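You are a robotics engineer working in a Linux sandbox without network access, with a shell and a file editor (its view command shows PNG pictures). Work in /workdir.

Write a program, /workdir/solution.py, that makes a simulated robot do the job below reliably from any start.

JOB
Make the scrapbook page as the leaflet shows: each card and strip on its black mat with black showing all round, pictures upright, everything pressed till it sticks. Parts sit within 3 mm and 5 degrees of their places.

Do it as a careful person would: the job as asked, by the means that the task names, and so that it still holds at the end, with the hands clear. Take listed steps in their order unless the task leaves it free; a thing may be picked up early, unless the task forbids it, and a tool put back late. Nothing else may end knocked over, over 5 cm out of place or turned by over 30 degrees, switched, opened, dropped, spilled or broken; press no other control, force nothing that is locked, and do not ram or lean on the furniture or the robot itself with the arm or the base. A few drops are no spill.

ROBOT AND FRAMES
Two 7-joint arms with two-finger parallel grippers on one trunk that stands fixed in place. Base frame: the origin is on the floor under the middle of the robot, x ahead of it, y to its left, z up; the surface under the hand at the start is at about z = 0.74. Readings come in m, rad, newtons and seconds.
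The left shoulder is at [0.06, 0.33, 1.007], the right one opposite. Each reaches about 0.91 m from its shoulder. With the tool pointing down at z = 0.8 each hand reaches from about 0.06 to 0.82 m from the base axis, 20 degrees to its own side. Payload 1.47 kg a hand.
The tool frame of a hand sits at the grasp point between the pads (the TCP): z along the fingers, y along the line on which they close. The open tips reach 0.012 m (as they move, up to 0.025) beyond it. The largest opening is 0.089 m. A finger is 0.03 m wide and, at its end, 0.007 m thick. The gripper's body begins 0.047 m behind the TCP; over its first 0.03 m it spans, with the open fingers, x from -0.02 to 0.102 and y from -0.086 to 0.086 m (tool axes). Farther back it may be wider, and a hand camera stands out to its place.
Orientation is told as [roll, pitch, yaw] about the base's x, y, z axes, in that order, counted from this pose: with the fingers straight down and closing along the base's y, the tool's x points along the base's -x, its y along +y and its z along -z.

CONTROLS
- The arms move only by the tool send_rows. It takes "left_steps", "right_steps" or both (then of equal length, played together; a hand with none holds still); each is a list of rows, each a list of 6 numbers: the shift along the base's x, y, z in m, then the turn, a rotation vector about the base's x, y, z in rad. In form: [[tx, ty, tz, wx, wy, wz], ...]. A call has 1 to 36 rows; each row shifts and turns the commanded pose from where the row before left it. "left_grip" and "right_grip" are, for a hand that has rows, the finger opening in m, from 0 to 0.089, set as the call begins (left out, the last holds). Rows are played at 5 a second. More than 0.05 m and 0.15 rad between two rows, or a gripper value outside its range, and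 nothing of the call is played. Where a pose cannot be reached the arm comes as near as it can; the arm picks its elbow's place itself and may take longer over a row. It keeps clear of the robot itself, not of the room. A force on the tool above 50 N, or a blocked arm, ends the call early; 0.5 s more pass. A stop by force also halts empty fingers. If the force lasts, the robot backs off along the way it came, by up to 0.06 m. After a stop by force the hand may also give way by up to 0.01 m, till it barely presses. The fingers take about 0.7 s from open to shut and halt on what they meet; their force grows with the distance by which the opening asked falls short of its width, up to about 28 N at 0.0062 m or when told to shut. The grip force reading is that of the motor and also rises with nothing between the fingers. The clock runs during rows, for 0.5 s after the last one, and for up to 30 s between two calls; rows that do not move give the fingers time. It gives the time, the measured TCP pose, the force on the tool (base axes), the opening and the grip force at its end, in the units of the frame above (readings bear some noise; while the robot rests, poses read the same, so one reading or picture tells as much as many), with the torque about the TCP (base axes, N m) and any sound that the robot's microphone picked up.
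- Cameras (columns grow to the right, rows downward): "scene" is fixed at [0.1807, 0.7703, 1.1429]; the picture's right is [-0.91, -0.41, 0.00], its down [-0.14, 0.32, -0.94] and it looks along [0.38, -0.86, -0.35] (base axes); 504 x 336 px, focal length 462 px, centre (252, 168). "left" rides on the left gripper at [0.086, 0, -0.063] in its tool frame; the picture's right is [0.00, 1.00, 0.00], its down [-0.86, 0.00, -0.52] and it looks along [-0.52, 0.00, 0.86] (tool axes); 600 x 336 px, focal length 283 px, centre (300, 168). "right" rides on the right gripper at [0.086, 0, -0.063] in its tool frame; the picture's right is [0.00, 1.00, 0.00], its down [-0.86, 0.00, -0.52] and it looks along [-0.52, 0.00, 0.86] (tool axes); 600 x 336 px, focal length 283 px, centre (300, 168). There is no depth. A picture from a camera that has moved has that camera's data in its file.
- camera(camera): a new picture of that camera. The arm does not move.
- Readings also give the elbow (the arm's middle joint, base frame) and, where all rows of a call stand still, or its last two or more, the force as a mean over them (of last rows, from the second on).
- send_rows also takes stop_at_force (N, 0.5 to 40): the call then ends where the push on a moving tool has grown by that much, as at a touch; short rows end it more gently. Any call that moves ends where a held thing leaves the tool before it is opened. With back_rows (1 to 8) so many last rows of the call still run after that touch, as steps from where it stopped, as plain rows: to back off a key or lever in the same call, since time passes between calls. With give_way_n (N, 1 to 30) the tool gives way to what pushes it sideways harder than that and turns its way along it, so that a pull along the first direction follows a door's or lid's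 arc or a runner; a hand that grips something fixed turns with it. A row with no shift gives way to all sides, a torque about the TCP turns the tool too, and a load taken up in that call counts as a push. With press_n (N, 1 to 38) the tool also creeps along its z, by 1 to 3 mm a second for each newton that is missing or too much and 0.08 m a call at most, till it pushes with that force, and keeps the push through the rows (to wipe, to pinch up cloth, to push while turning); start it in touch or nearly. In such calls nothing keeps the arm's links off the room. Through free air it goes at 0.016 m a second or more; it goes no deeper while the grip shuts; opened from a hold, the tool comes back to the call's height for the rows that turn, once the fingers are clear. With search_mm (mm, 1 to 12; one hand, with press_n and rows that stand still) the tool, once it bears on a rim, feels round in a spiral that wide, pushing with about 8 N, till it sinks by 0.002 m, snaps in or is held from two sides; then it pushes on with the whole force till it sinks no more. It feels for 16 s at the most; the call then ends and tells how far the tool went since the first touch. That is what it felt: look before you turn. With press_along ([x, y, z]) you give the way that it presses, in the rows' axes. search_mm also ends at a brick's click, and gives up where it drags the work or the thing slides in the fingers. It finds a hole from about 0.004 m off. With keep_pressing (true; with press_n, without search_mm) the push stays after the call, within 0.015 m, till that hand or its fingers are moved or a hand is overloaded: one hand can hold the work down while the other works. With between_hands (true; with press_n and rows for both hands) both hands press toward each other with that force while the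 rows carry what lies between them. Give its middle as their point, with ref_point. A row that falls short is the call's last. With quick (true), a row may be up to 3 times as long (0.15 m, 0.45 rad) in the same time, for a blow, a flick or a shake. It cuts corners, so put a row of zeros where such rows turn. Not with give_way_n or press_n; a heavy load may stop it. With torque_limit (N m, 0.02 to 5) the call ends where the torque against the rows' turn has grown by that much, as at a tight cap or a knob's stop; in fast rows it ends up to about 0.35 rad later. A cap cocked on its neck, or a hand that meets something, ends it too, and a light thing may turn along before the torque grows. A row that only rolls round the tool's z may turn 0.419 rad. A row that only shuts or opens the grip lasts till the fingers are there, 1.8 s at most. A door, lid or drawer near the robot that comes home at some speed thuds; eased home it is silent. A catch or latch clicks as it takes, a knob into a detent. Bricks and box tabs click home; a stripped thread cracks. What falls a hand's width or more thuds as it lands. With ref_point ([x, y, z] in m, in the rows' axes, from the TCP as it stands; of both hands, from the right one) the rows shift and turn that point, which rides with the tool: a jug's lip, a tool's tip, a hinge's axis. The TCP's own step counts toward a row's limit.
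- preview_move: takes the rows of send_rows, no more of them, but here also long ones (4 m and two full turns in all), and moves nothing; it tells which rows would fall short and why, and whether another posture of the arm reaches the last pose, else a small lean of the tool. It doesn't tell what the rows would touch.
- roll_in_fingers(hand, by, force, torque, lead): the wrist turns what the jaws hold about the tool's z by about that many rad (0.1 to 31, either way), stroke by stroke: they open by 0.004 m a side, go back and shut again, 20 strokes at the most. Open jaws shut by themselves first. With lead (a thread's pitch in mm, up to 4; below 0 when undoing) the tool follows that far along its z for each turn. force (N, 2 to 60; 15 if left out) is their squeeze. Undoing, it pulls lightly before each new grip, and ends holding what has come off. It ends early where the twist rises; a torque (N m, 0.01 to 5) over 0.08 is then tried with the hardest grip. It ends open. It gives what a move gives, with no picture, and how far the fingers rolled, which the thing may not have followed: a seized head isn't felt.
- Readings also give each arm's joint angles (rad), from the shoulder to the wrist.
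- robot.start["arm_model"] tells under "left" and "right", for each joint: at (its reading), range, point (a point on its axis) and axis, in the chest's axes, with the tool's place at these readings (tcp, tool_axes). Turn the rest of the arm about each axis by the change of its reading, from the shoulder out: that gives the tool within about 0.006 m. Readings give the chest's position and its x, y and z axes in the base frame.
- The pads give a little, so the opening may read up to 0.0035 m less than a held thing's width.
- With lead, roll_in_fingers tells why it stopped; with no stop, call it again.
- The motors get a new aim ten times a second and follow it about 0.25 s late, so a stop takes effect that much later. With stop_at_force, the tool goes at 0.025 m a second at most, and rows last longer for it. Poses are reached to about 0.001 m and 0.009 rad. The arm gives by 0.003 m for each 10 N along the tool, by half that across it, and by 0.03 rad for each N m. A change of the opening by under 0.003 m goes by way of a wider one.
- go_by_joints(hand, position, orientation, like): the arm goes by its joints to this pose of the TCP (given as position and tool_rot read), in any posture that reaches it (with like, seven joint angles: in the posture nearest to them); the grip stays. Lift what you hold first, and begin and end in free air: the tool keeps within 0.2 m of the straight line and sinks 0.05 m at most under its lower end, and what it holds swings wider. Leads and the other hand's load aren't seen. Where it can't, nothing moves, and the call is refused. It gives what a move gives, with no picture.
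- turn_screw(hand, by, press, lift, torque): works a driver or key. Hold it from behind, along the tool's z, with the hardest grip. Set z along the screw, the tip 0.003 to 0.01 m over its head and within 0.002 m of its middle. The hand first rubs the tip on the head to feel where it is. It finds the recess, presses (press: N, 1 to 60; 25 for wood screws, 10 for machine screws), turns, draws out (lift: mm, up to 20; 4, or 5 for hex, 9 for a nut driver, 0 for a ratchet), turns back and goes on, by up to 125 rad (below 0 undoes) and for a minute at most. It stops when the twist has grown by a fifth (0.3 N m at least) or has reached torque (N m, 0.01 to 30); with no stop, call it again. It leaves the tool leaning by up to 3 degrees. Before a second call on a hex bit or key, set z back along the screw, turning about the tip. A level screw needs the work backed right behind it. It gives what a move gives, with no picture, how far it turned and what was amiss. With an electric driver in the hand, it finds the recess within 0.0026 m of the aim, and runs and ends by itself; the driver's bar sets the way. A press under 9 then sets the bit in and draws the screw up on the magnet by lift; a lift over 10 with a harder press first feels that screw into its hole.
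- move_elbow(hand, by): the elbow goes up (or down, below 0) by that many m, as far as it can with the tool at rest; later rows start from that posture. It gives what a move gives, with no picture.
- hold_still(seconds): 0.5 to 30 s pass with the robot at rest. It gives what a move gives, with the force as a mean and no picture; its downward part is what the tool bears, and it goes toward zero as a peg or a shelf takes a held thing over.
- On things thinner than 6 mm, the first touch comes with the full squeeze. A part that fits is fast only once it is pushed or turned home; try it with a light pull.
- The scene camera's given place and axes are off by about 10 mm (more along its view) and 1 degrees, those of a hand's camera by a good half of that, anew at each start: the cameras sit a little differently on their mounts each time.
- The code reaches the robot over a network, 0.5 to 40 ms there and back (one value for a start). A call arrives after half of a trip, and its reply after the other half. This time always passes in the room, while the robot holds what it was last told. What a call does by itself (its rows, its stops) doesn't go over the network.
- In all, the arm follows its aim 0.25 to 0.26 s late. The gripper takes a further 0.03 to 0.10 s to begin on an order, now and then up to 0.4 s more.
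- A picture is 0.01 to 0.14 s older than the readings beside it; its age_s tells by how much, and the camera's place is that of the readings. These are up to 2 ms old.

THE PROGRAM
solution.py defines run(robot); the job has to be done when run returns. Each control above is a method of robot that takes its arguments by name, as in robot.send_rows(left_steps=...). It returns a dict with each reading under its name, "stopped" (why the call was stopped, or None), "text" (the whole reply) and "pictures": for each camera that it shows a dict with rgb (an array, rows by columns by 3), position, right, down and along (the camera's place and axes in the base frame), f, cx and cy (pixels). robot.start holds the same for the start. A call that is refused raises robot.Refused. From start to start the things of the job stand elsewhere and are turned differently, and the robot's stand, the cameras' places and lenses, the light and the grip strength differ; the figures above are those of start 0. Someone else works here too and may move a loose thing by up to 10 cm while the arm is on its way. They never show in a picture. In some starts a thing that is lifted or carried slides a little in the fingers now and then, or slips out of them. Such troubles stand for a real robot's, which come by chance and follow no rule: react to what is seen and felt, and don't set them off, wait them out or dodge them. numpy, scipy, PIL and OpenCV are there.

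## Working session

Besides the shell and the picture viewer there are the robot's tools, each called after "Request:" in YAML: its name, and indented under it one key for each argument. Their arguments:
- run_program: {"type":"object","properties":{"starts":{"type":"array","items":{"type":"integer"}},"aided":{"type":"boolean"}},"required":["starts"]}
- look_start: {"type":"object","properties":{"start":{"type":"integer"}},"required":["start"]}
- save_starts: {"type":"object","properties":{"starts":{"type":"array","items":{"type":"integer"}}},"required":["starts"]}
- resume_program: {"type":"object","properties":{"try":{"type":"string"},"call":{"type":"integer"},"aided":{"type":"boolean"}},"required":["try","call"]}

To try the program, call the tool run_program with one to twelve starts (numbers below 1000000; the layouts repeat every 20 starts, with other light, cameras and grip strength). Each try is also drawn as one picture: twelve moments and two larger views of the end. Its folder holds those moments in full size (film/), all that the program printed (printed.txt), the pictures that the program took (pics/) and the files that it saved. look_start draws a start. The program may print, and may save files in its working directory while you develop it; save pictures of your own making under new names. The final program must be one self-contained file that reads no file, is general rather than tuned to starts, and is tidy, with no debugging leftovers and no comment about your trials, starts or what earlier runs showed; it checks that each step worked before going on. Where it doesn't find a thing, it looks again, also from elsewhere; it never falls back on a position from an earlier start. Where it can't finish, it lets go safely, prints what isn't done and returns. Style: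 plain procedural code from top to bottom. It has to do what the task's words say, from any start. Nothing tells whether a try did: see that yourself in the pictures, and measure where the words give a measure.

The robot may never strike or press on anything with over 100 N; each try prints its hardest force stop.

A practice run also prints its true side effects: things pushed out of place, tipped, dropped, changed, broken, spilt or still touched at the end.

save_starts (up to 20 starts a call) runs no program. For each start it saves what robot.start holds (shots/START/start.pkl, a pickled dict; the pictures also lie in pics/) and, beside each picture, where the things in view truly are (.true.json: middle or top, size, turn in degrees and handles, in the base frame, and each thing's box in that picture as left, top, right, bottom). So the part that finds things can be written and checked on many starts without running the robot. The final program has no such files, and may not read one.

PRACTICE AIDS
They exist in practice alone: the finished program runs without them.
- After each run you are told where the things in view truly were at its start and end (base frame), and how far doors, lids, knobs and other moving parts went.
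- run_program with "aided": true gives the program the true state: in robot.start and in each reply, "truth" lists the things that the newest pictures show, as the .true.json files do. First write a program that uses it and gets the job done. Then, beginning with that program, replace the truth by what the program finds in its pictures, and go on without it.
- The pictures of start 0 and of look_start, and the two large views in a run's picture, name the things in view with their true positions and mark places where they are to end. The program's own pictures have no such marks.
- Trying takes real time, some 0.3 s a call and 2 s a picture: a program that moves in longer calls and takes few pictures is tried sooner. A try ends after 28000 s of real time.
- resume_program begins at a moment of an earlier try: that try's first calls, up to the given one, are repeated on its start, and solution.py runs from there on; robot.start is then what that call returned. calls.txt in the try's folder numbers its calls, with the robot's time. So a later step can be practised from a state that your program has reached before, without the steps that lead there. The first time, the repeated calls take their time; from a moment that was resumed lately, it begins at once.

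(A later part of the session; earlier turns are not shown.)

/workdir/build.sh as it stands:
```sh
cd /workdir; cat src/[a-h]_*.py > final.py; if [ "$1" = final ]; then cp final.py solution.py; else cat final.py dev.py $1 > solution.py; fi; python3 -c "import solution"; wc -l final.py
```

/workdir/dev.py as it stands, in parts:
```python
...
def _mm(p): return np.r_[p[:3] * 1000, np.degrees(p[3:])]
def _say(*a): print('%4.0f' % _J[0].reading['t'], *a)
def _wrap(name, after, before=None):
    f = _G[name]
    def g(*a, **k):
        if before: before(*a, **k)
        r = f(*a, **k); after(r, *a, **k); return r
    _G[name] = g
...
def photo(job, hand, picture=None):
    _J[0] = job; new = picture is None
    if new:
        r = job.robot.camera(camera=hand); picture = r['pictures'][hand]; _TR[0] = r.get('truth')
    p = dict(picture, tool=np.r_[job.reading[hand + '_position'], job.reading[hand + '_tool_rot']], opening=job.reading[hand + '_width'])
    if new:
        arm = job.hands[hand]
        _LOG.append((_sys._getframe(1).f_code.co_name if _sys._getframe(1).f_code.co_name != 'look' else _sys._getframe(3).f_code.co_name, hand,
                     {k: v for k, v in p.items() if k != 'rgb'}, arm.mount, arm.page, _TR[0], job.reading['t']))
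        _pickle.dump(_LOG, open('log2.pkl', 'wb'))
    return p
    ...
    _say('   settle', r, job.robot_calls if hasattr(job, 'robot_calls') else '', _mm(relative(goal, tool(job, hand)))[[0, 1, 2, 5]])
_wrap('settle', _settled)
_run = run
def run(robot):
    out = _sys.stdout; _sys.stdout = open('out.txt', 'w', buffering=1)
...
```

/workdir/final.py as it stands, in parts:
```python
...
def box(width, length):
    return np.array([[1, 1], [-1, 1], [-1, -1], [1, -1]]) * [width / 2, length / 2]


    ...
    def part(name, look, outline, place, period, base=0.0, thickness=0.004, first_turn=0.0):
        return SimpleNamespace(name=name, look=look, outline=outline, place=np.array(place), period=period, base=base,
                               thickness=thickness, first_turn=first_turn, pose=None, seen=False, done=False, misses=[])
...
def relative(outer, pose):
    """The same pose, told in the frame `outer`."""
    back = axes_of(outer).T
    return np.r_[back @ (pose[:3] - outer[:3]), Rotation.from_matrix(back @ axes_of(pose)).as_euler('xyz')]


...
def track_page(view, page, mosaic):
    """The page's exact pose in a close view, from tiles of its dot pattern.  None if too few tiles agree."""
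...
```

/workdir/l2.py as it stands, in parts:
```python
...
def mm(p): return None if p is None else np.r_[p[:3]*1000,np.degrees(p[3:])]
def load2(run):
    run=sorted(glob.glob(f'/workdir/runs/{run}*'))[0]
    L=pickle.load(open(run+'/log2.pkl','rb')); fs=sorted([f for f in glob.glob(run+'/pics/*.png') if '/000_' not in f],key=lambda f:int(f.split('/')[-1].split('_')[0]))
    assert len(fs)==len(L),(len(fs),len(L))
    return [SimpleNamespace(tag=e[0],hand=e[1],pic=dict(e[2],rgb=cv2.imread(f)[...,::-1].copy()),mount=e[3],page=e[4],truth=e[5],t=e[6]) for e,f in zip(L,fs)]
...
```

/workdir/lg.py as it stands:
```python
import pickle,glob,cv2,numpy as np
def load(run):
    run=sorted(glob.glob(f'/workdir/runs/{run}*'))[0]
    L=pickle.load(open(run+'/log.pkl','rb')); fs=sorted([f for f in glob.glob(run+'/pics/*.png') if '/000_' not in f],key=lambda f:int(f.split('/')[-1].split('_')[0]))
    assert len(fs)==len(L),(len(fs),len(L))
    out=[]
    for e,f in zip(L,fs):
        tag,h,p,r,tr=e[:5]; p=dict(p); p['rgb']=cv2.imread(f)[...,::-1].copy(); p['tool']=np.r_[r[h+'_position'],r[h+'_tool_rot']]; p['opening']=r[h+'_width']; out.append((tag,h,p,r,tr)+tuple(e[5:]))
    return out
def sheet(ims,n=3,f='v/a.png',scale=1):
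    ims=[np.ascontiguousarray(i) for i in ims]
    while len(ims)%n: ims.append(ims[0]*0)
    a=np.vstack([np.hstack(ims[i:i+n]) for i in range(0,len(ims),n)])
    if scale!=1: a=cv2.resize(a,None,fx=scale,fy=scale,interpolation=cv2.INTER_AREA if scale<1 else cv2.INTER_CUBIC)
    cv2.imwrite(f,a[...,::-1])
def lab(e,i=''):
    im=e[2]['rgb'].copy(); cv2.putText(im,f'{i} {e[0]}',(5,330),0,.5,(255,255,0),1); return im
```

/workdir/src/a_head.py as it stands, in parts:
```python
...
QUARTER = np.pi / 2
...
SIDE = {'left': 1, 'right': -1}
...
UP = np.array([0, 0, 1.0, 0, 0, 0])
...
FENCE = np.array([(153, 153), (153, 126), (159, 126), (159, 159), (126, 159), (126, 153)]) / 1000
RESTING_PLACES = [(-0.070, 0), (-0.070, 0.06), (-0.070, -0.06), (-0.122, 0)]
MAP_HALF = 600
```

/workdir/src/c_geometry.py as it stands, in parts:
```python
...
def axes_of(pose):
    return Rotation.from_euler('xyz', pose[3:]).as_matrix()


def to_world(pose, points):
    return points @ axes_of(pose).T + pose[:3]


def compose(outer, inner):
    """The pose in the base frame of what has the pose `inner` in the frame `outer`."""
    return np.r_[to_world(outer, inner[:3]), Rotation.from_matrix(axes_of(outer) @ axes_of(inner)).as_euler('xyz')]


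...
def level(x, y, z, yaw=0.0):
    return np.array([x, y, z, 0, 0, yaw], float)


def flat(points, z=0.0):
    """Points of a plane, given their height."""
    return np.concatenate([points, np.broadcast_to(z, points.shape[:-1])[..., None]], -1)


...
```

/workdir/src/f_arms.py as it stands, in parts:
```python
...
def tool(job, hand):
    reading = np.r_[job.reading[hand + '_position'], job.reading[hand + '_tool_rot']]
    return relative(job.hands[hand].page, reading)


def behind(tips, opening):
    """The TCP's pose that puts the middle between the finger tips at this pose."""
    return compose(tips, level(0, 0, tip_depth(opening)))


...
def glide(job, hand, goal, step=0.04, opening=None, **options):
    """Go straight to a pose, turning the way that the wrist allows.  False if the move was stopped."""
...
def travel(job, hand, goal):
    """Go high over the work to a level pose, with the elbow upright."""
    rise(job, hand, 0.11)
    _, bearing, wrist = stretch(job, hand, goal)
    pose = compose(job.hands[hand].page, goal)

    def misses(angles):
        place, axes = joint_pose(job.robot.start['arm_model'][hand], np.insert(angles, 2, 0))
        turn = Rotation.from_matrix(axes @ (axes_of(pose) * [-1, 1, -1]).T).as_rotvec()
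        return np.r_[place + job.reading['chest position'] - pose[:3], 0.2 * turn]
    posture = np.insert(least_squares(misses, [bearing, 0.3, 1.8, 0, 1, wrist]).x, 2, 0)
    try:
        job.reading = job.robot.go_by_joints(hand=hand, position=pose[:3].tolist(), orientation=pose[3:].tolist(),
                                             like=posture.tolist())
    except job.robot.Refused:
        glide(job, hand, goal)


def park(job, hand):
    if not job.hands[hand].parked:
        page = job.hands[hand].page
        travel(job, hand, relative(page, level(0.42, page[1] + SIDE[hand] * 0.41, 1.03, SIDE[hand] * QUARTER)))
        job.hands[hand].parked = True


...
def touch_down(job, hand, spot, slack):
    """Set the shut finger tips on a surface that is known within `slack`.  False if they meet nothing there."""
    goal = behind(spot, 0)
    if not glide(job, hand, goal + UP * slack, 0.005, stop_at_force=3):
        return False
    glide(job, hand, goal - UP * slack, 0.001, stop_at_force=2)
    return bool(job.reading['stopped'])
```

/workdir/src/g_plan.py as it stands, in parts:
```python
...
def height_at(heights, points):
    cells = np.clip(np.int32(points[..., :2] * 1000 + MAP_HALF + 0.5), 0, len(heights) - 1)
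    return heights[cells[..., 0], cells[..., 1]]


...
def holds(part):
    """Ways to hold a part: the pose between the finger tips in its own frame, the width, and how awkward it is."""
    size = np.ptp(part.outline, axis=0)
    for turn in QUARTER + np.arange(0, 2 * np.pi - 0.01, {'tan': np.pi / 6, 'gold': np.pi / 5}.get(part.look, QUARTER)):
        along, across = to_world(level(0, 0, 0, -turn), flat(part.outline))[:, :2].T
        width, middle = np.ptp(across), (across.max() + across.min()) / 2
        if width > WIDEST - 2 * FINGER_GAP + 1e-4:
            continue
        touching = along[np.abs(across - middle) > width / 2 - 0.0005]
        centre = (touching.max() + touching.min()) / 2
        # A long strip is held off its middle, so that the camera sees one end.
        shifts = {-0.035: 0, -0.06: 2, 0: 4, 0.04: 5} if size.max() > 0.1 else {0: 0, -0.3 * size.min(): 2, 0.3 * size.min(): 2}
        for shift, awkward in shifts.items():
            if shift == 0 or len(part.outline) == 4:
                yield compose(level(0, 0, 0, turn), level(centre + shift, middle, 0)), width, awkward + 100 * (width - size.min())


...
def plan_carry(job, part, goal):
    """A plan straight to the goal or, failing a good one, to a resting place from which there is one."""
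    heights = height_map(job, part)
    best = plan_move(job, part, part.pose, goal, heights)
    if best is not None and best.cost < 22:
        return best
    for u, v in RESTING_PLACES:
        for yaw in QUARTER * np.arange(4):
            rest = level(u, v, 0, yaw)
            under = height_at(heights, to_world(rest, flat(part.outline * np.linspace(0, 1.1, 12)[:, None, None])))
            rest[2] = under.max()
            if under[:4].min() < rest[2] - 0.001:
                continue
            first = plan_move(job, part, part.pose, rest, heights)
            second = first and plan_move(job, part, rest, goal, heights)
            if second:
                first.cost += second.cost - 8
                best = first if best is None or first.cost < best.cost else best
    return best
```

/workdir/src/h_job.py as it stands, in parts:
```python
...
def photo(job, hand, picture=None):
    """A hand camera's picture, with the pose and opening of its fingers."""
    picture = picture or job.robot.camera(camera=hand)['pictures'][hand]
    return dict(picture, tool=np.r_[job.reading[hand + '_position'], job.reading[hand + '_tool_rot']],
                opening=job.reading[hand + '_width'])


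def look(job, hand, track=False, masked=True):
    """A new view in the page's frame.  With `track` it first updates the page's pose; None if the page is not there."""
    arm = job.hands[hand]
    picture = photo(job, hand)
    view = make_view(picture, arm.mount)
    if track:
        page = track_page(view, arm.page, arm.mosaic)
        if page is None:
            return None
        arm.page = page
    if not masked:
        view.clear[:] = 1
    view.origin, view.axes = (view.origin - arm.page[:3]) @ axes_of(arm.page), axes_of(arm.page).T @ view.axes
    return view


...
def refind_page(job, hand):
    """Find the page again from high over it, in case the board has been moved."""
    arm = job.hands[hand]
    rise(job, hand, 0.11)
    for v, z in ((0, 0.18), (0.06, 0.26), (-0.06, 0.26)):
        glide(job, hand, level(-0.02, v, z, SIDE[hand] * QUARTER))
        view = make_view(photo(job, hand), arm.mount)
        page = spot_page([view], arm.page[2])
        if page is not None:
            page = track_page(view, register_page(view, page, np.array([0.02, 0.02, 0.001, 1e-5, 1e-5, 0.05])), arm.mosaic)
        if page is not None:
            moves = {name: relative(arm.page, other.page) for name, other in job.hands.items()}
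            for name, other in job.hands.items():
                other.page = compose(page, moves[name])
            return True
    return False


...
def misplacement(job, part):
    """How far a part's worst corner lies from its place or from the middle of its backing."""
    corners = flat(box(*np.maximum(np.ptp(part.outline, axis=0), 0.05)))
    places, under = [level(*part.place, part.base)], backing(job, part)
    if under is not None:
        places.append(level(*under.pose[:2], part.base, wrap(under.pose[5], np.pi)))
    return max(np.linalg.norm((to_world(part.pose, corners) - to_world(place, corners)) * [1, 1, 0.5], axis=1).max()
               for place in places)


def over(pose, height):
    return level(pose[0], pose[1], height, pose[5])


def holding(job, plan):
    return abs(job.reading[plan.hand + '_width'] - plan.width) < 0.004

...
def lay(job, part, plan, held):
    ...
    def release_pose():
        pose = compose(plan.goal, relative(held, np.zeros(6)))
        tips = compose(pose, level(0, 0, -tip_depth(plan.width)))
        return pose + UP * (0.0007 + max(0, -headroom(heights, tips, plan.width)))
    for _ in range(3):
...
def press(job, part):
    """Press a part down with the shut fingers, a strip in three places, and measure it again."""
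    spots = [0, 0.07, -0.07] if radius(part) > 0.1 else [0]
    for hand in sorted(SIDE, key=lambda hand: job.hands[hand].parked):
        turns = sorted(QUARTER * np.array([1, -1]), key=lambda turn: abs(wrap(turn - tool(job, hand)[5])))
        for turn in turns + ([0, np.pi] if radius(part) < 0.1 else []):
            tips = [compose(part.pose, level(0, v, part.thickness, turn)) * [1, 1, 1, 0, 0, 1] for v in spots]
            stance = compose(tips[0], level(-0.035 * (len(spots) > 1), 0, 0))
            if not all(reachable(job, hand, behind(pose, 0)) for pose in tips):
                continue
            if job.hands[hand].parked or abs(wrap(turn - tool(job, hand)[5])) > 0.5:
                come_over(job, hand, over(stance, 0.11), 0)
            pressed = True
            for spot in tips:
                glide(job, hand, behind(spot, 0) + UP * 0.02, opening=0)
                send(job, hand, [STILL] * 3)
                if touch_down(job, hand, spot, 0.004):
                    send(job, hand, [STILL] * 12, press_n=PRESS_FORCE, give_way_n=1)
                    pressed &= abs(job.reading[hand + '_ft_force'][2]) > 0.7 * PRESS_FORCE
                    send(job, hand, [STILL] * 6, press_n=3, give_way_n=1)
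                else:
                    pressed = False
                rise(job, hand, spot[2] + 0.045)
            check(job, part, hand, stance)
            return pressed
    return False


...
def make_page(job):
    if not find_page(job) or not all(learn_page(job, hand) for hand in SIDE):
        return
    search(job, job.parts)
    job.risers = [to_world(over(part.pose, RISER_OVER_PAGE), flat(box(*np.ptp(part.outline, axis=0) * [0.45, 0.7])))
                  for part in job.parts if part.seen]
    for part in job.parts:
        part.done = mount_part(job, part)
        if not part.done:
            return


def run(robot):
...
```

```bash
cd /workdir; cat > t12.py <<'EOF'
from l2 import *
L=load2('018')
for i,e in enumerate(L[:66]):
    pg=[t for t in (e.truth or []) if 'album' in t['name']]
    print(i,e.tag,e.hand,'%.0f'%e.t,'age',e.pic.get('age_s'),'page before',mm(e.page)[[0,1,2,5]],'tool',mm(relative(e.page,e.pic['tool']))[[0,1,2,5]], pg and (pg[0]['centre'],pg[0]['yaw']))
EOF
python3 t12.py; python3 l2.py 018 13 14 35 36 44 45
```

```text
0 learn_page left 6 age 0.12 page before [578.  90. 748.   0.] tool [ -0.2 -40.3 180.   90. ] ([0.58, 0.09, 0.747], -90.0)
1 learn_page left 10 age 0.128 page before [578.  90. 748.   0.] tool [  30.    -0.1  160.3 -180. ] ([0.58, 0.09, 0.747], -90.0)
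2 learn_page left 13 age 0.12 page before [578.  90. 748.   0.] tool [-10.2  50.  150.2 -90.3] ([0.58, 0.09, 0.747], -90.0)
3 learn_page left 19 age 0.13 page before [578.  90. 748.   0.] tool [-29.6  30.2  99.7  90.1] ([0.58, 0.09, 0.747], -90.0)
4 learn_page right 40 age 0.112 page before [578.  90. 748.   0.] tool [ -0.2  40.1 179.5 -89.9] ([0.58, 0.09, 0.747], -90.0)
5 learn_page right 44 age 0.104 page before [578.  90. 748.   0.] tool [  30.     0.6  160.1 -179.8] ([0.58, 0.09, 0.747], -90.0)
6 learn_page right 48 age 0.112 page before [578.  90. 748.   0.] tool [-10.4 -50.3 150.4  90. ] ([0.58, 0.09, 0.747], -90.0)
7 learn_page right 53 age 0.132 page before [578.  90. 748.   0.] tool [-29.7 -29.9 100.1 -90.1] ([0.58, 0.09, 0.747], -90.0)
8 search left 75 age 0.13 page before [579.6  89.9 748.   -0.2] tool [  0.1 289.7 189.5  90.1] ([0.58, 0.09, 0.747], -90.0)
9 search right 102 age 0.116 page before [579.8  91.1 747.8   0. ] tool [  -0.1 -290.1  189.9  -90.1] ([0.58, 0.09, 0.747], -90.0)
10 search left 118 age 0.131 page before [579.6  89.9 748.   -0.2] tool [ -0.2 269.6 190.1 -90. ] ([0.58, 0.09, 0.747], -90.0)
11 pick left 128 age 0.121 page before [579.6  89.9 748.   -0.2] tool [ -99.8 -293.2  123.   101.6] ([0.58, 0.09, 0.747], -90.0)
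12 pick left 128 age 0.112 page before [579.6  89.9 748.   -0.2] tool [-100.3 -294.5  121.6  101.7] ([0.58, 0.09, 0.747], -90.0)
13 lay left 144 age 0.11 page before [579.6  89.9 748.   -0.2] tool [ 8.2 94.5 28.5 89.8] ([0.58, 0.09, 0.747], -90.0)
14 check left 156 age 0.119 page before [579.   89.9 747.8  -0.2] tool [ 9.1 96.4 84.7 91. ] ([0.58, 0.09, 0.747], -90.0)
15 pick left 162 age 0.115 page before [578.8  89.2 748.1  -0.3] tool [  9.2  98.4 120.2  91.1] ([0.58, 0.09, 0.747], -90.0)
16 pick left 164 age 0.123 page before [578.8  89.2 748.1  -0.3] tool [ 9.1 99.3 54.2 91.1] ([0.58, 0.09, 0.747], -90.0)
17 lay left 175 age 0.118 page before [578.8  89.2 748.1  -0.3] tool [ 9.7 94.9 26.9 90.2] ([0.58, 0.09, 0.747], -90.0)
18 check left 182 age 0.138 page before [579.4  89.8 748.5  -0.2] tool [10.3 94.6 84.  90.1] ([0.58, 0.09, 0.747], -90.0)
19 check left 196 age 0.11 page before [579.2  90.  748.2  -0.2] tool [12.  93.4 86.1 89.6] ([0.58, 0.09, 0.747], -90.0)
20 pick right 205 age 0.125 page before [579.8  91.1 747.8   0. ] tool [   4.1 -332.9  120.5  -90.1] ([0.58, 0.09, 0.747], -90.0)
21 pick right 206 age 0.106 page before [579.8  91.1 747.8   0. ] tool [   3.6 -331.4   59.8  -90.1] ([0.58, 0.09, 0.747], -90.0)
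22 lay right 220 age 0.122 page before [579.8  91.1 747.8   0. ] tool [ 11.   -0.2  25.5 -90.1] ([0.58, 0.09, 0.747], -90.0)
23 check right 229 age 0.117 page before [579.8  91.2 748.2  -0. ] tool [ 11.1   1.6  86.6 -90.3] ([0.58, 0.09, 0.747], -90.0)
24 check right 242 age 0.119 page before [580.3  91.4 748.8  -0. ] tool [  9.9  -0.9  83.5 -90.3] ([0.58, 0.09, 0.747], -90.0)
25 pick right 248 age 0.129 page before [579.3  90.6 747.    0.1] tool [ 115.7 -333.3  120.   -90.1] ([0.58, 0.09, 0.747], -90.0)
26 pick right 249 age 0.134 page before [579.3  90.6 747.    0.1] tool [ 115.3 -333.4   59.   -90.1] ([0.58, 0.09, 0.747], -90.0)
27 lay right 263 age 0.126 page before [579.3  90.6 747.    0.1] tool [ 11.6 -94.2  25.7 -90. ] ([0.58, 0.09, 0.747], -90.0)
28 check right 274 age 0.112 page before [580.1  91.4 747.8  -0. ] tool [  9.3 -96.   85.3 -90. ] ([0.58, 0.09, 0.747], -90.0)
29 check right 288 age 0.116 page before [579.8  91.1 747.9  -0. ] tool [  7.6 -92.1  84.8 -89.9] ([0.58, 0.09, 0.747], -90.0)
30 pick left 299 age 0.136 page before [579.1  89.6 748.1  -0.3] tool [  3.6 374.2 120.1  -0.5] ([0.58, 0.09, 0.747], -90.0)
31 pick left 300 age 0.118 page before [579.1  89.6 748.1  -0.3] tool [  4.4 374.1  60.6  -0. ] ([0.58, 0.09, 0.747], -90.0)
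32 lay left 318 age 0.107 page before [579.1  89.6 748.1  -0.3] tool [-69.5  36.5  29.9 -90.3] ([0.58, 0.09, 0.747], -90.0)
33 check left 332 age 0.121 page before [578.7  89.4 747.9  -0.2] tool [-71.4  35.5  85.6 -89.9] ([0.58, 0.09, 0.747], -90.0)
34 check left 371 age 0.133 page before [579.3  89.5 748.   -0.3] tool [-71.5  36.   86.2 -89.6] ([0.58, 0.09, 0.747], -90.0)
35 pick left 378 age 0.122 page before [580.5  89.1 748.3  -0.2] tool [  73.9  244.5  120.1 -180. ] ([0.58, 0.09, 0.747], -90.0)
36 pick left 379 age 0.137 page before [580.5  89.1 748.3  -0.2] tool [  75.   244.1   61.6 -180. ] ([0.58, 0.09, 0.747], -90.0)
37 refind_page left 386 age 0.132 page before [580.5  89.1 748.3  -0.2] tool [-22.8   3.7 179.   89.9] ([0.58, 0.09, 0.747], -90.0)
38 search left 390 age 0.126 page before [580.1  90.1 747.4  -0.6] tool [ 38.7 255.  190.4  90.1] ([0.58, 0.09, 0.747], -90.0)
39 pick left 396 age 0.127 page before [580.1  90.1 747.4  -0.6] tool [  72.2  245.7  119.8 -179.8] ([0.58, 0.09, 0.747], -90.0)
40 pick left 397 age 0.118 page before [580.1  90.1 747.4  -0.6] tool [  70.2  244.2   58.2 -179.8] ([0.58, 0.09, 0.747], -90.0)
41 lay left 411 age 0.123 page before [580.1  90.1 747.4  -0.6] tool [ 84.2 -34.8  29.2  90. ] ([0.58, 0.09, 0.747], -90.0)
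42 check left 423 age 0.123 page before [580.   90.2 747.5  -0.3] tool [ 86.2 -33.3  87.   89.7] ([0.58, 0.09, 0.747], -90.0)
43 check left 462 age 0.133 page before [579.8  90.1 748.1  -0.3] tool [ 84.3 -32.9  83.   89.9] ([0.58, 0.09, 0.747], -90.0)
44 pick right 472 age 0.129 page before [579.5  92.  746.8  -0.4] tool [ 114.5 -217.9  120.4  -90. ] ([0.58, 0.09, 0.747], -90.0)
45 pick right 473 age 0.11 page before [579.5  92.  746.8  -0.4] tool [ 112.4 -216.3   62.3  -89.5] ([0.58, 0.09, 0.747], -90.0)
46 refind_page right 479 age 0.135 page before [579.5  92.  746.8  -0.4] tool [-20.2   2.5 180.2 -90. ] ([0.58, 0.09, 0.747], -90.0)
47 search right 486 age 0.13 page before [580.6  90.6 747.8  -0.1] tool [ 114.2 -227.9  190.5  -89.8] ([0.58, 0.09, 0.747], -90.0)
48 pick right 491 age 0.13 page before [580.6  90.6 747.8  -0.1] tool [ 114.5 -217.4  120.2  -89.8] ([0.58, 0.09, 0.747], -90.0)
49 pick right 492 age 0.112 page before [580.6  90.6 747.8  -0.1] tool [ 114.2 -216.6   65.3  -89.8] ([0.58, 0.09, 0.747], -90.0)
50 lay right 505 age 0.123 page before [580.6  90.6 747.8  -0.1] tool [-71.1  60.5  28.8 -90.1] ([0.58, 0.09, 0.747], -90.0)
51 check right 515 age 0.13 page before [581.   90.2 747.8  -0.1] tool [-69.9  59.1  85.4 -90.6] ([0.58, 0.089, 0.747], -90.0)
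52 pick left 523 age 0.115 page before [579.9  89.  747.2   0.1] tool [-69.5  57.4 120.1  89.6] ([0.58, 0.089, 0.747], -90.0)
53 pick left 524 age 0.13 page before [579.9  89.  747.2   0.1] tool [-68.2  55.9  58.3  89.6] ([0.58, 0.089, 0.747], -90.0)
54 lay left 536 age 0.13 page before [579.9  89.  747.2   0.1] tool [ 9.  92.9 31.  89.9] ([0.579, 0.09, 0.747], -90.0)
55 check left 548 age 0.139 page before [578.7  89.4 748.2  -0.2] tool [11.8 93.6 85.6 90.2] ([0.579, 0.089, 0.747], -90.0)
56 check left 561 age 0.107 page before [578.4  89.5 747.8  -0.2] tool [11.2 95.  86.2 90.2] ([0.579, 0.089, 0.747], -90.0)
57 pick right 570 age 0.108 page before [580.9  91.  748.9  -0. ] tool [   4.4 -217.1  119.9  -90. ] ([0.579, 0.089, 0.747], -90.0)
58 pick right 571 age 0.132 page before [580.9  91.  748.9  -0. ] tool [   2.7 -217.    61.8  -90. ] ([0.579, 0.089, 0.747], -90.0)
59 refind_page right 576 age 0.12 page before [580.9  91.  748.9  -0. ] tool [-19.9   2.5 180.1 -90. ] ([0.579, 0.089, 0.747], -90.0)
60 search right 583 age 0.111 page before [578.   91.6 747.5   0.2] tool [   4.  -227.9  189.8  -90.1] ([0.579, 0.089, 0.747], -90.0)
61 pick right 586 age 0.122 page before [578.   91.6 747.5   0.2] tool [   6.3 -218.4  120.   -90.1] ([0.579, 0.089, 0.747], -90.0)
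62 pick right 586 age 0.137 page before [578.   91.6 747.5   0.2] tool [   3.8 -218.8   61.2  -90.1] ([0.579, 0.089, 0.747], -90.0)
63 lay right 600 age 0.105 page before [578.   91.6 747.5   0.2] tool [ 10.    0.2  30.2 -90.2] ([0.579, 0.089, 0.747], -90.0)
64 check right 612 age 0.117 page before [579.3  90.4 748.    0. ] tool [  9.3   0.2  84.1 -90. ] ([0.579, 0.09, 0.747], -90.0)
65 check right 626 age 0.107 page before [578.4  89.8 746.5   0.1] tool [ 10.6  -1.7  82.5 -90.1] ([0.579, 0.09, 0.747], -90.0)
```

View /workdir/v/a.png

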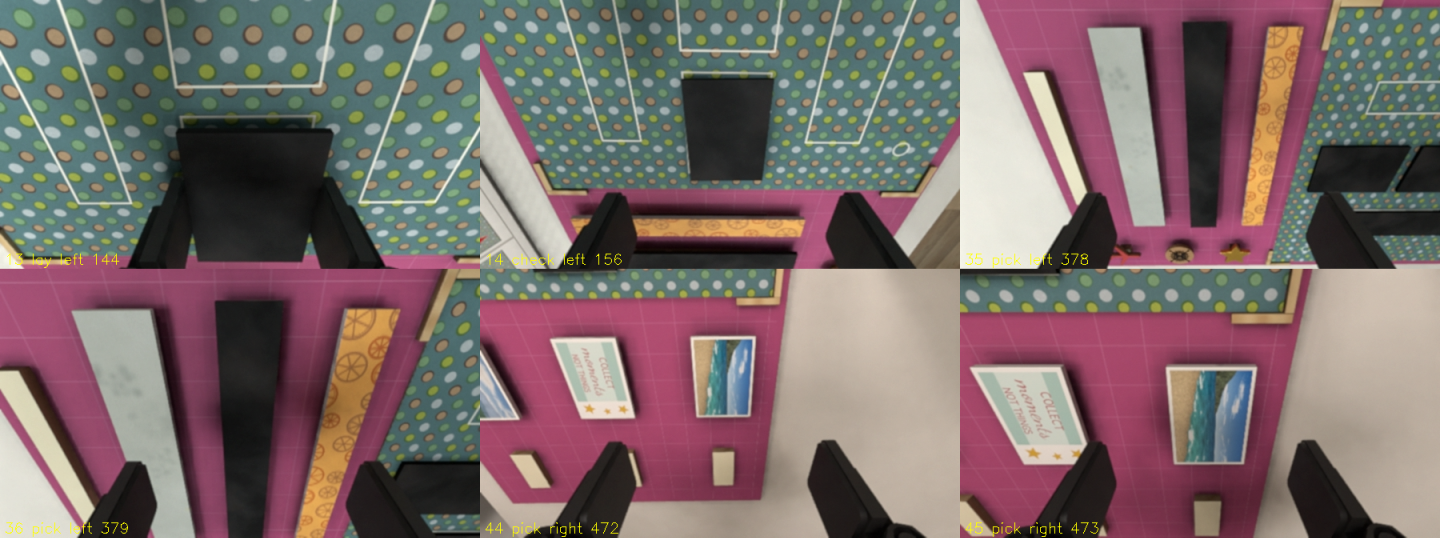

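```bash
cd /workdir; awk '$0 ~ /^ *(6[0-9]|7[0-9]|8[0-9]|9[0-9])[ :.]/' runs/018*/calls.txt | cut -c1-260 | head -40; head -3 runs/018*/calls.txt | cut -c1-300
```

```text
60 141.9 s send_rows
61 144.4 s send_rows
62 144.4 s camera
63 146.2 s send_rows
64 146.9 s send_rows
65 147.7 s send_rows
66 149.0 s send_rows
67 149.7 s send_rows
68 150.5 s send_rows
69 151.2 s send_rows
70 151.9 s send_rows
71 152.7 s send_rows
72 154.0 s send_rows
73 155.4 s send_rows
74 156.2 s send_rows
75 156.3 s camera
76 158.7 s send_rows
77 161.3 s go_by_joints
78 162.5 s send_rows
79 162.5 s camera
80 163.6 s send_rows
81 163.6 s camera
82 164.5 s send_rows
83 165.8 s send_rows
84 166.8 s send_rows
85 167.5 s send_rows
86 169.9 s send_rows
87 171.5 s send_rows
88 172.8 s send_rows
89 173.5 s send_rows
90 175.1 s send_rows
91 175.1 s camera
92 176.4 s send_rows
93 177.1 s send_rows
94 178.5 s send_rows
95 179.8 s send_rows
96 181.1 s send_rows
97 182.4 s send_rows
98 182.4 s camera
99 184.4 s send_rows
1 2.5 s go_by_joints
2 5.0 s go_by_joints
3 6.1 s send_rows
```

View /workdir/runs/018_start7/film.png

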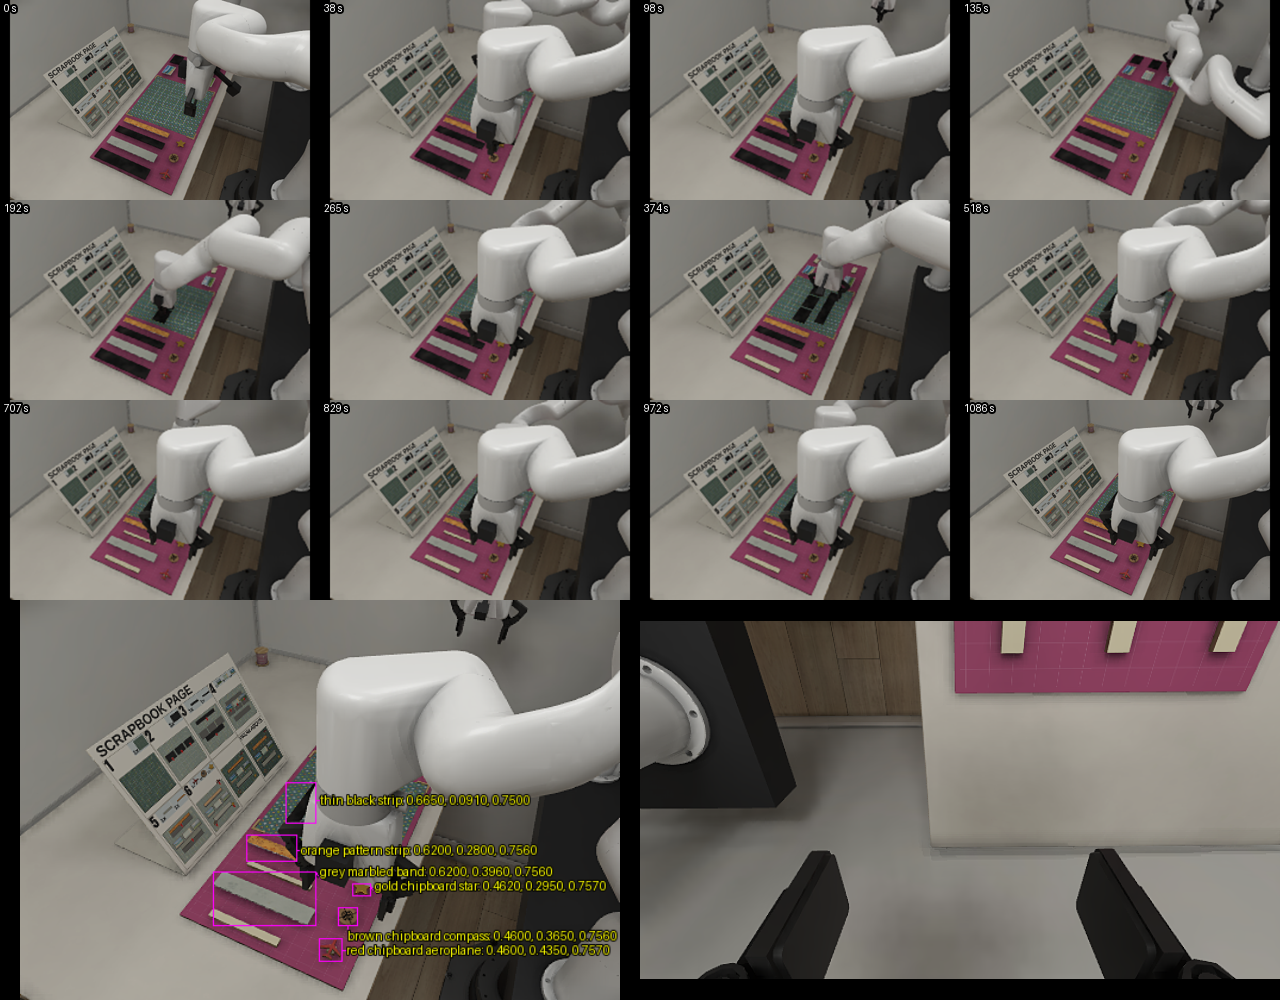

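```bash
cd /workdir; ls v | head -50; ls runs/002*/pics runs/003*/pics | head -40
```

```text
a.png
all_left0.png
all_left1.png
all_right0.png
all_right1.png
all_scene0.png
all_scene1.png
b.png
left.png
right.png
scene.png
runs/002_start18/pics:
000_left.json
000_left.png
000_right.json
000_right.png
000_scene.json
000_scene.png

runs/003_start18/pics:
000_left.json
000_left.png
000_right.json
000_right.png
000_scene.json
000_scene.png
005_right.json
005_right.png
007_right.json
007_right.png
009_right.json
009_right.png
011_right.json
011_right.png
014_right.json
014_right.png
016_right.json
016_right.png
018_right.json
018_right.png
```

```bash
cd /workdir; python3 -c "
import cv2,glob
from lg import sheet
fs=sorted(glob.glob('runs/003*/pics/0[01]*_right.png'))[1:]
sheet([cv2.imread(f)[...,::-1] for f in fs[:6]],2,scale=1.3)"
```

```text
(no output)
```

View /workdir/v/a.png

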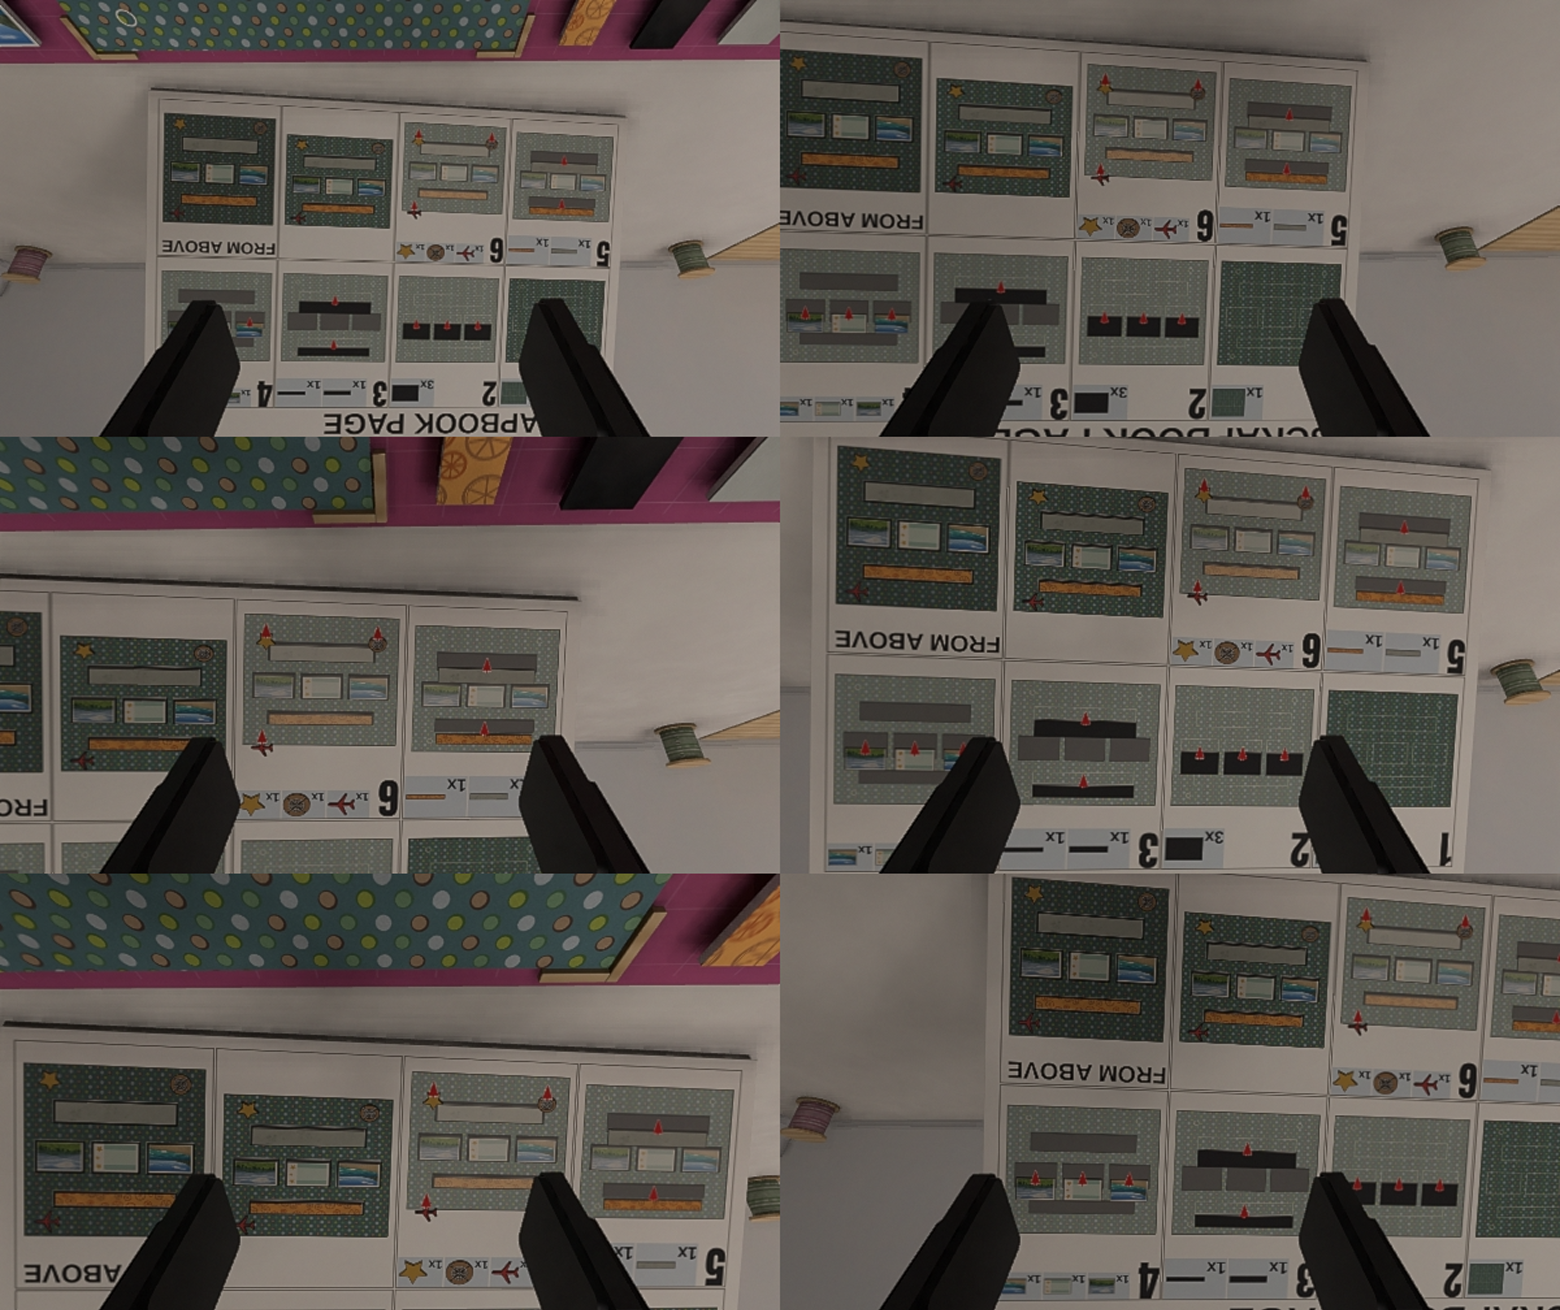

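```bash
cd /workdir; python3 - <<'EOF'
import json,glob,cv2,numpy as np
from lg import sheet
ims=[]
for s in range(20):
    f=glob.glob(f'shots/{s}/pics/*scene.png')[0]; T=json.load(open(f.replace('.png','.true.json')))
    T=T if isinstance(T,list) else T.get('things',T)
    l=[t for t in T if 'leaflet' in t['name']]
    if not l: print(s,'none'); continue
    x0,y0,x1,y1=map(int,l[0]['box']); im=cv2.imread(f)[...,::-1]
    c=im[max(0,y0+(y1-y0)//4):y1,max(0,x0+(x1-x0)//4):x1]
    c=cv2.resize(c,(400,330),interpolation=cv2.INTER_CUBIC).astype(float); c=np.clip(c*220/np.percentile(c,95),0,255).astype('u1').copy()
    cv2.putText(c,str(s),(5,25),0,.8,(255,0,0),2); ims.append(c)
sheet(ims,5,scale=1)
EOF
```

```text
2 none
3 none
4 none
5 none
6 none
7 none
10 none
14 none
17 none
```

View /workdir/v/a.png

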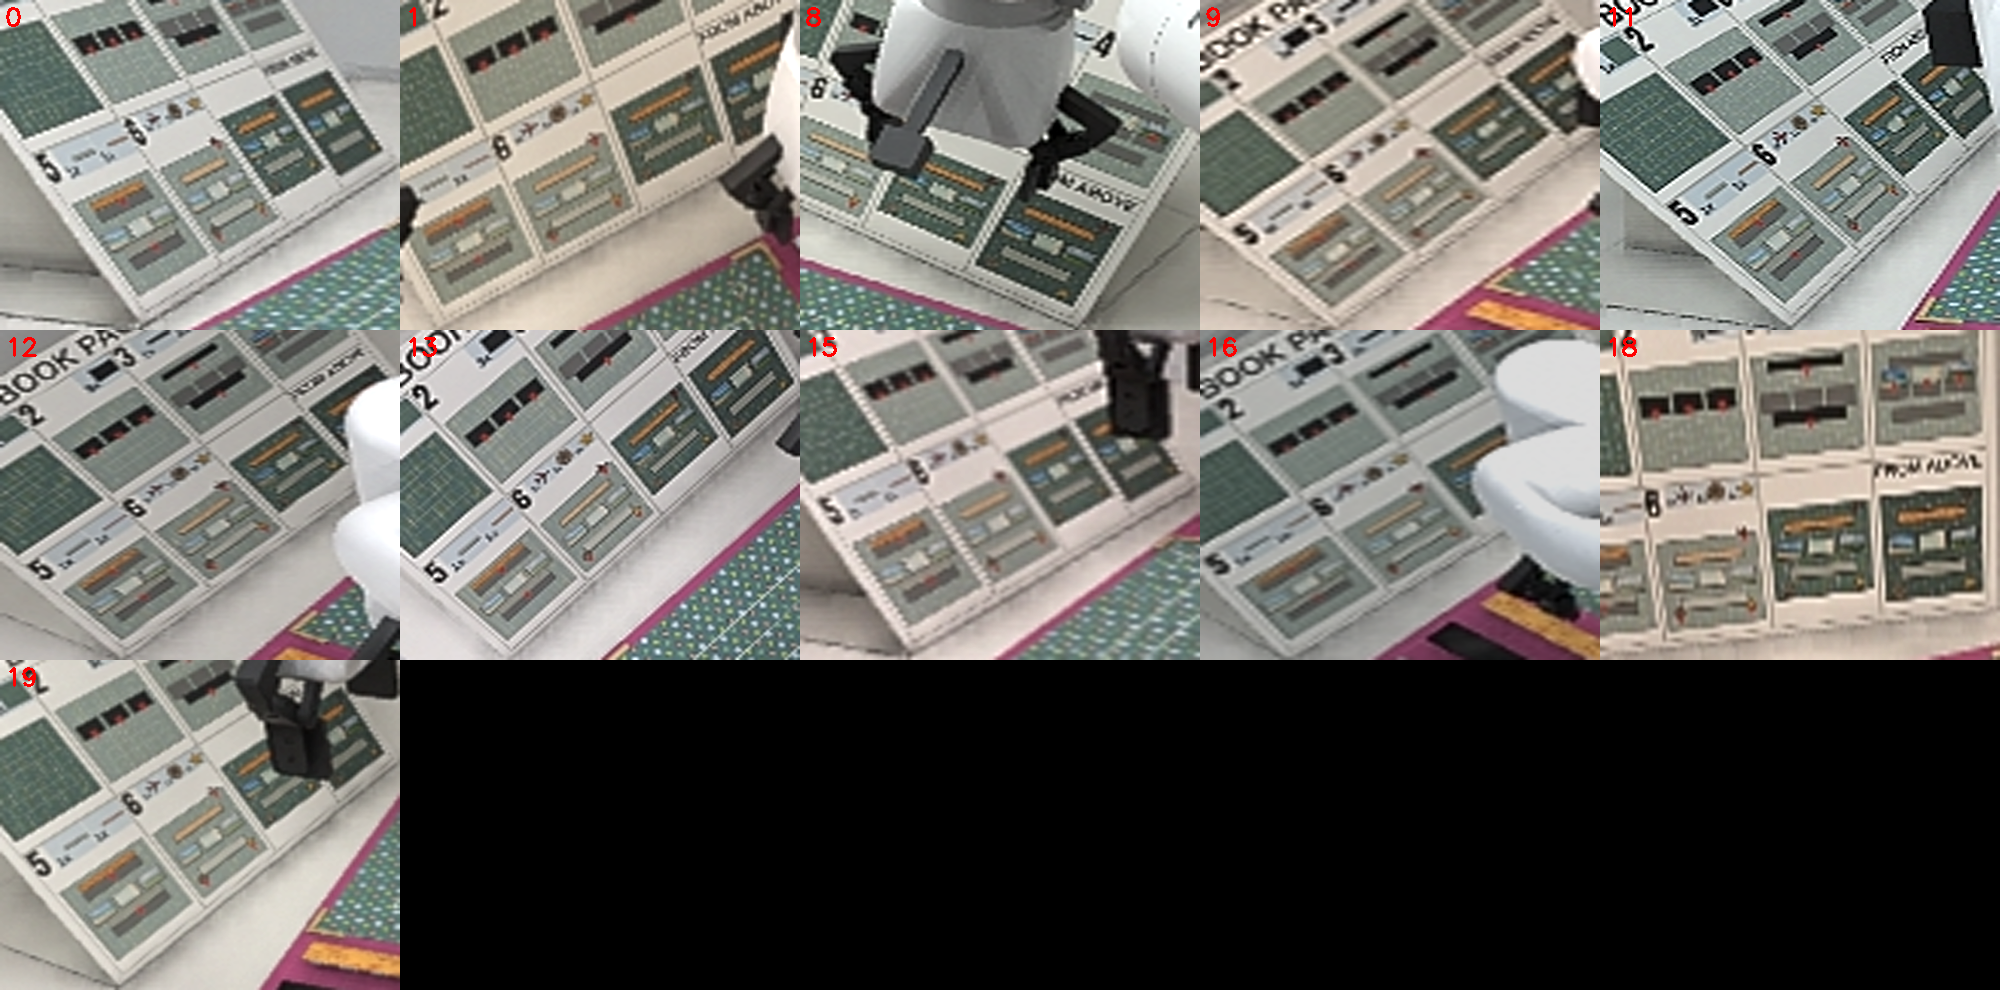

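```bash
cd /workdir; python3 - <<'EOF'
import re
def sub(f,a,b):
    s=open(f).read(); assert s.count(a)==1,(f,a,s.count(a)); open(f,'w').write(s.replace(a,b))
sub('src/a_head.py',"RESTING_PLACES = [(-0.070, 0), (-0.070, 0.06), (-0.070, -0.06), (-0.122, 0)]","RESTING_PLACES = [(-0.070, 0), (-0.122, 0), (-0.132, 0.04), (-0.132, -0.04)]")
sub('src/f_arms.py',"level(0.42, page[1] + SIDE[hand] * 0.41, 1.03, SIDE[hand] * QUARTER)","level(0.28, page[1] + SIDE[hand] * 0.41, 1.06, SIDE[hand] * QUARTER)")
sub('src/f_arms.py',"""    except job.robot.Refused:
        glide(job, hand, goal)
""","""    except job.robot.Refused:
        pass
    if np.linalg.norm(tool(job, hand)[:3] - goal[:3]) > 0.005:
        glide(job, hand, goal)
""")
sub('src/g_plan.py',"""        shifts = {-0.035: 0, -0.06: 2, 0: 4, 0.04: 5} if size.max() > 0.1 else {0: 0, -0.3 * size.min(): 2, 0.3 * size.min(): 2}
""","""        shifts = {-0.035: 0, -0.06: 2, 0: 4, 0.04: 5} if size.max() > 0.1 else {0: 0, -0.016: 2, 0.016: 2, -0.026: 4, 0.026: 4}
""")
sub('src/g_plan.py',"""            under = height_at(heights, to_world(rest, flat(part.outline * np.linspace(0, 1.1, 12)[:, None, None])))
            rest[2] = under.max()
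            if under[:4].min() < rest[2] - 0.001:
                continue
""","""            if height_at(heights, to_world(rest, flat(part.outline * np.linspace(0, 1.1, 12)[:, None, None]))).max() > 0:
                continue
""")
sub('src/g_plan.py','failing a good one, to a resting place from which there is one','failing a good one, to a bare spot of the page from which there is one')
sub('src/h_job.py','''    """A hand camera's picture, with the pose and opening of its fingers."""
    picture = picture or job.robot.camera(camera=hand)['pictures'][hand]
''','''    """A hand camera's picture, taken once the arm has come to rest, with the pose and opening of its fingers."""
    if picture is None:
        job.reading = job.robot.hold_still(seconds=0.6)
        picture = job.robot.camera(camera=hand)['pictures'][hand]
''')
sub('src/h_job.py','''    if track:
        page = track_page(view, arm.page, arm.mosaic)
        if page is None:
            return None
        arm.page = page
    if not masked:
        view.clear[:] = 1
    view.origin, view.axes = (view.origin - arm.page[:3]) @ axes_of(arm.page), axes_of(arm.page).T @ view.axes
''','''    page = track_page(view, arm.page, arm.mosaic) if track else arm.page
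    if page is None:
        return None
    arm.page = over(page, arm.page[2])
    if not masked:
        view.clear[:] = 1
    view.origin, view.axes = (view.origin - page[:3]) @ axes_of(page), axes_of(page).T @ view.axes
''')
sub('src/h_job.py','''def over(pose, height):
    return level(pose[0], pose[1], height, pose[5])


''','')
sub('src/c_geometry.py','''def flat(points''','''def over(pose, height):
    """The level pose at this height above or below a pose."""
    return level(pose[0], pose[1], height, pose[5])


def flat(points''')
sub('src/h_job.py',"other.page = compose(page, moves[name])","other.page = over(compose(page, moves[name]), other.page[2])")
sub('src/h_job.py',"return pose + UP * (0.0007 + max(0,","return pose + UP * (0.001 + max(0,")
sub('src/h_job.py','''    corners = flat(box(*np.maximum(np.ptp(part.outline, axis=0), 0.05)))
''','''    if abs(part.pose[2] - part.base) > 0.003 or np.abs(part.pose[3:5]).max() > 0.04:
        return np.inf
    corners = flat(box(*np.maximum(np.ptp(part.outline, axis=0), 0.05)))
''')
sub('src/h_job.py',"np.linalg.norm((to_world(part.pose, corners) - to_world(place, corners)) * [1, 1, 0.5], axis=1).max()\n               for place in places)","np.linalg.norm(to_world(over(part.pose, part.base), corners) - to_world(place, corners), axis=1).max()\n               for place in places)")
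sub('src/h_job.py',"tips = [compose(part.pose, level(0, v, part.thickness, turn)) * [1, 1, 1, 0, 0, 1] for v in spots]","tips = [compose(over(part.pose, part.base), level(0, v, part.thickness, turn)) for v in spots]")
sub('src/h_job.py','''                if touch_down(job, hand, spot, 0.004):
''','''                if touch_down(job, hand, spot, 0.004) and abs(tool(job, hand)[2] - behind(spot, 0)[2]) < 0.0025:
''')
sub('src/h_job.py','''        if not part.done:
            return
''','''        if not part.done:
            return
        part.pose = over(part.pose, part.base)
''')
sub('dev.py',"r = job.robot.camera(camera=hand);","job.reading = job.robot.hold_still(seconds=0.6); r = job.robot.camera(camera=hand);")
sub('dev.py',"_wrap('settle', _settled)","_wrap('settle', _settled)\n_wrap('touch_down', lambda r, job, hand, spot, slack: _say('   touch', r, '%.1f' % ((tool(job, hand)[2] - behind(spot, 0)[2]) * 1e3)))\n_wrap('travel', lambda r, job, hand, goal: np.linalg.norm(tool(job, hand)[:3] - goal[:3]) > .004 and _say('   TRAVEL SHORT', _mm(goal), _mm(tool(job, hand))))")
EOF
sh build.sh
```

```text
1008 final.py
```

Request:
run_program:
  starts: [7]
  aided: true

```text
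start 7: the program ran to its end; ended at 1105 s after 828 calls; force stops 0; side effects: none; picture: runs/023_start7/film.png
truly, at the start (base frame, m): thin black strip middle [0.62, 0.335, 0.756], turned 0.0 degrees; orange pattern strip middle [0.62, 0.28, 0.756], turned 0.0 degrees; small black mat middle [0.695, -0.242, 0.756], turned -90.0 degrees; small beach print middle [0.695, -0.128, 0.756], turned -90.0 degrees; small black mat middle [0.585, -0.242, 0.756], turned -90.0 degrees; motto card middle [0.585, -0.128, 0.756], turned -90.0 degrees; small black mat middle [0.475, -0.242, 0.756], turned -90.0 degrees; small hills print middle [0.475, -0.128, 0.756], turned -90.0 degrees; broad black strip middle [0.62, 0.464, 0.756], turned 0.0 degrees; grey marbled band middle [0.62, 0.396, 0.756], turned 0.0 degrees; gold chipboard star middle [0.462, 0.295, 0.757], turned -90.0 degrees; brown chipboard compass middle [0.46, 0.365, 0.756], turned -90.0 degrees; red chipboard aeroplane middle [0.46, 0.435, 0.757], turned -90.0 degrees; polka-dot album page middle [0.58, 0.09, 0.747], turned -90.0 degrees; pink project board middle [0.58, 0.09, 0.747], turned -90.0 degrees
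truly, at the end (base frame, m): thin black strip middle [0.666, 0.089, 0.75], turned -90.0 degrees; orange pattern strip middle [0.667, 0.09, 0.754], turned -90.0 degrees; small black mat middle [0.59, -0.004, 0.75], turned -90.0 degrees; small beach print middle [0.59, 0.184, 0.754], turned -90.0 degrees; small black mat middle [0.591, 0.09, 0.75], turned -90.0 degrees; motto card middle [0.591, 0.09, 0.754], turned -90.0 degrees; small black mat middle [0.59, 0.184, 0.75], turned -90.0 degrees; small hills print middle [0.591, -0.004, 0.754], turned -89.0 degrees; broad black strip middle [0.511, 0.09, 0.75], turned -90.0 degrees; grey marbled band middle [0.511, 0.09, 0.754], turned -90.0 degrees; gold chipboard star middle [0.459, -0.021, 0.751], turned -90.0 degrees; brown chipboard compass middle [0.458, 0.199, 0.75], turned -91.0 degrees; red chipboard aeroplane middle [0.709, -0.025, 0.75], turned -91.0 degrees
The page is finished.
```

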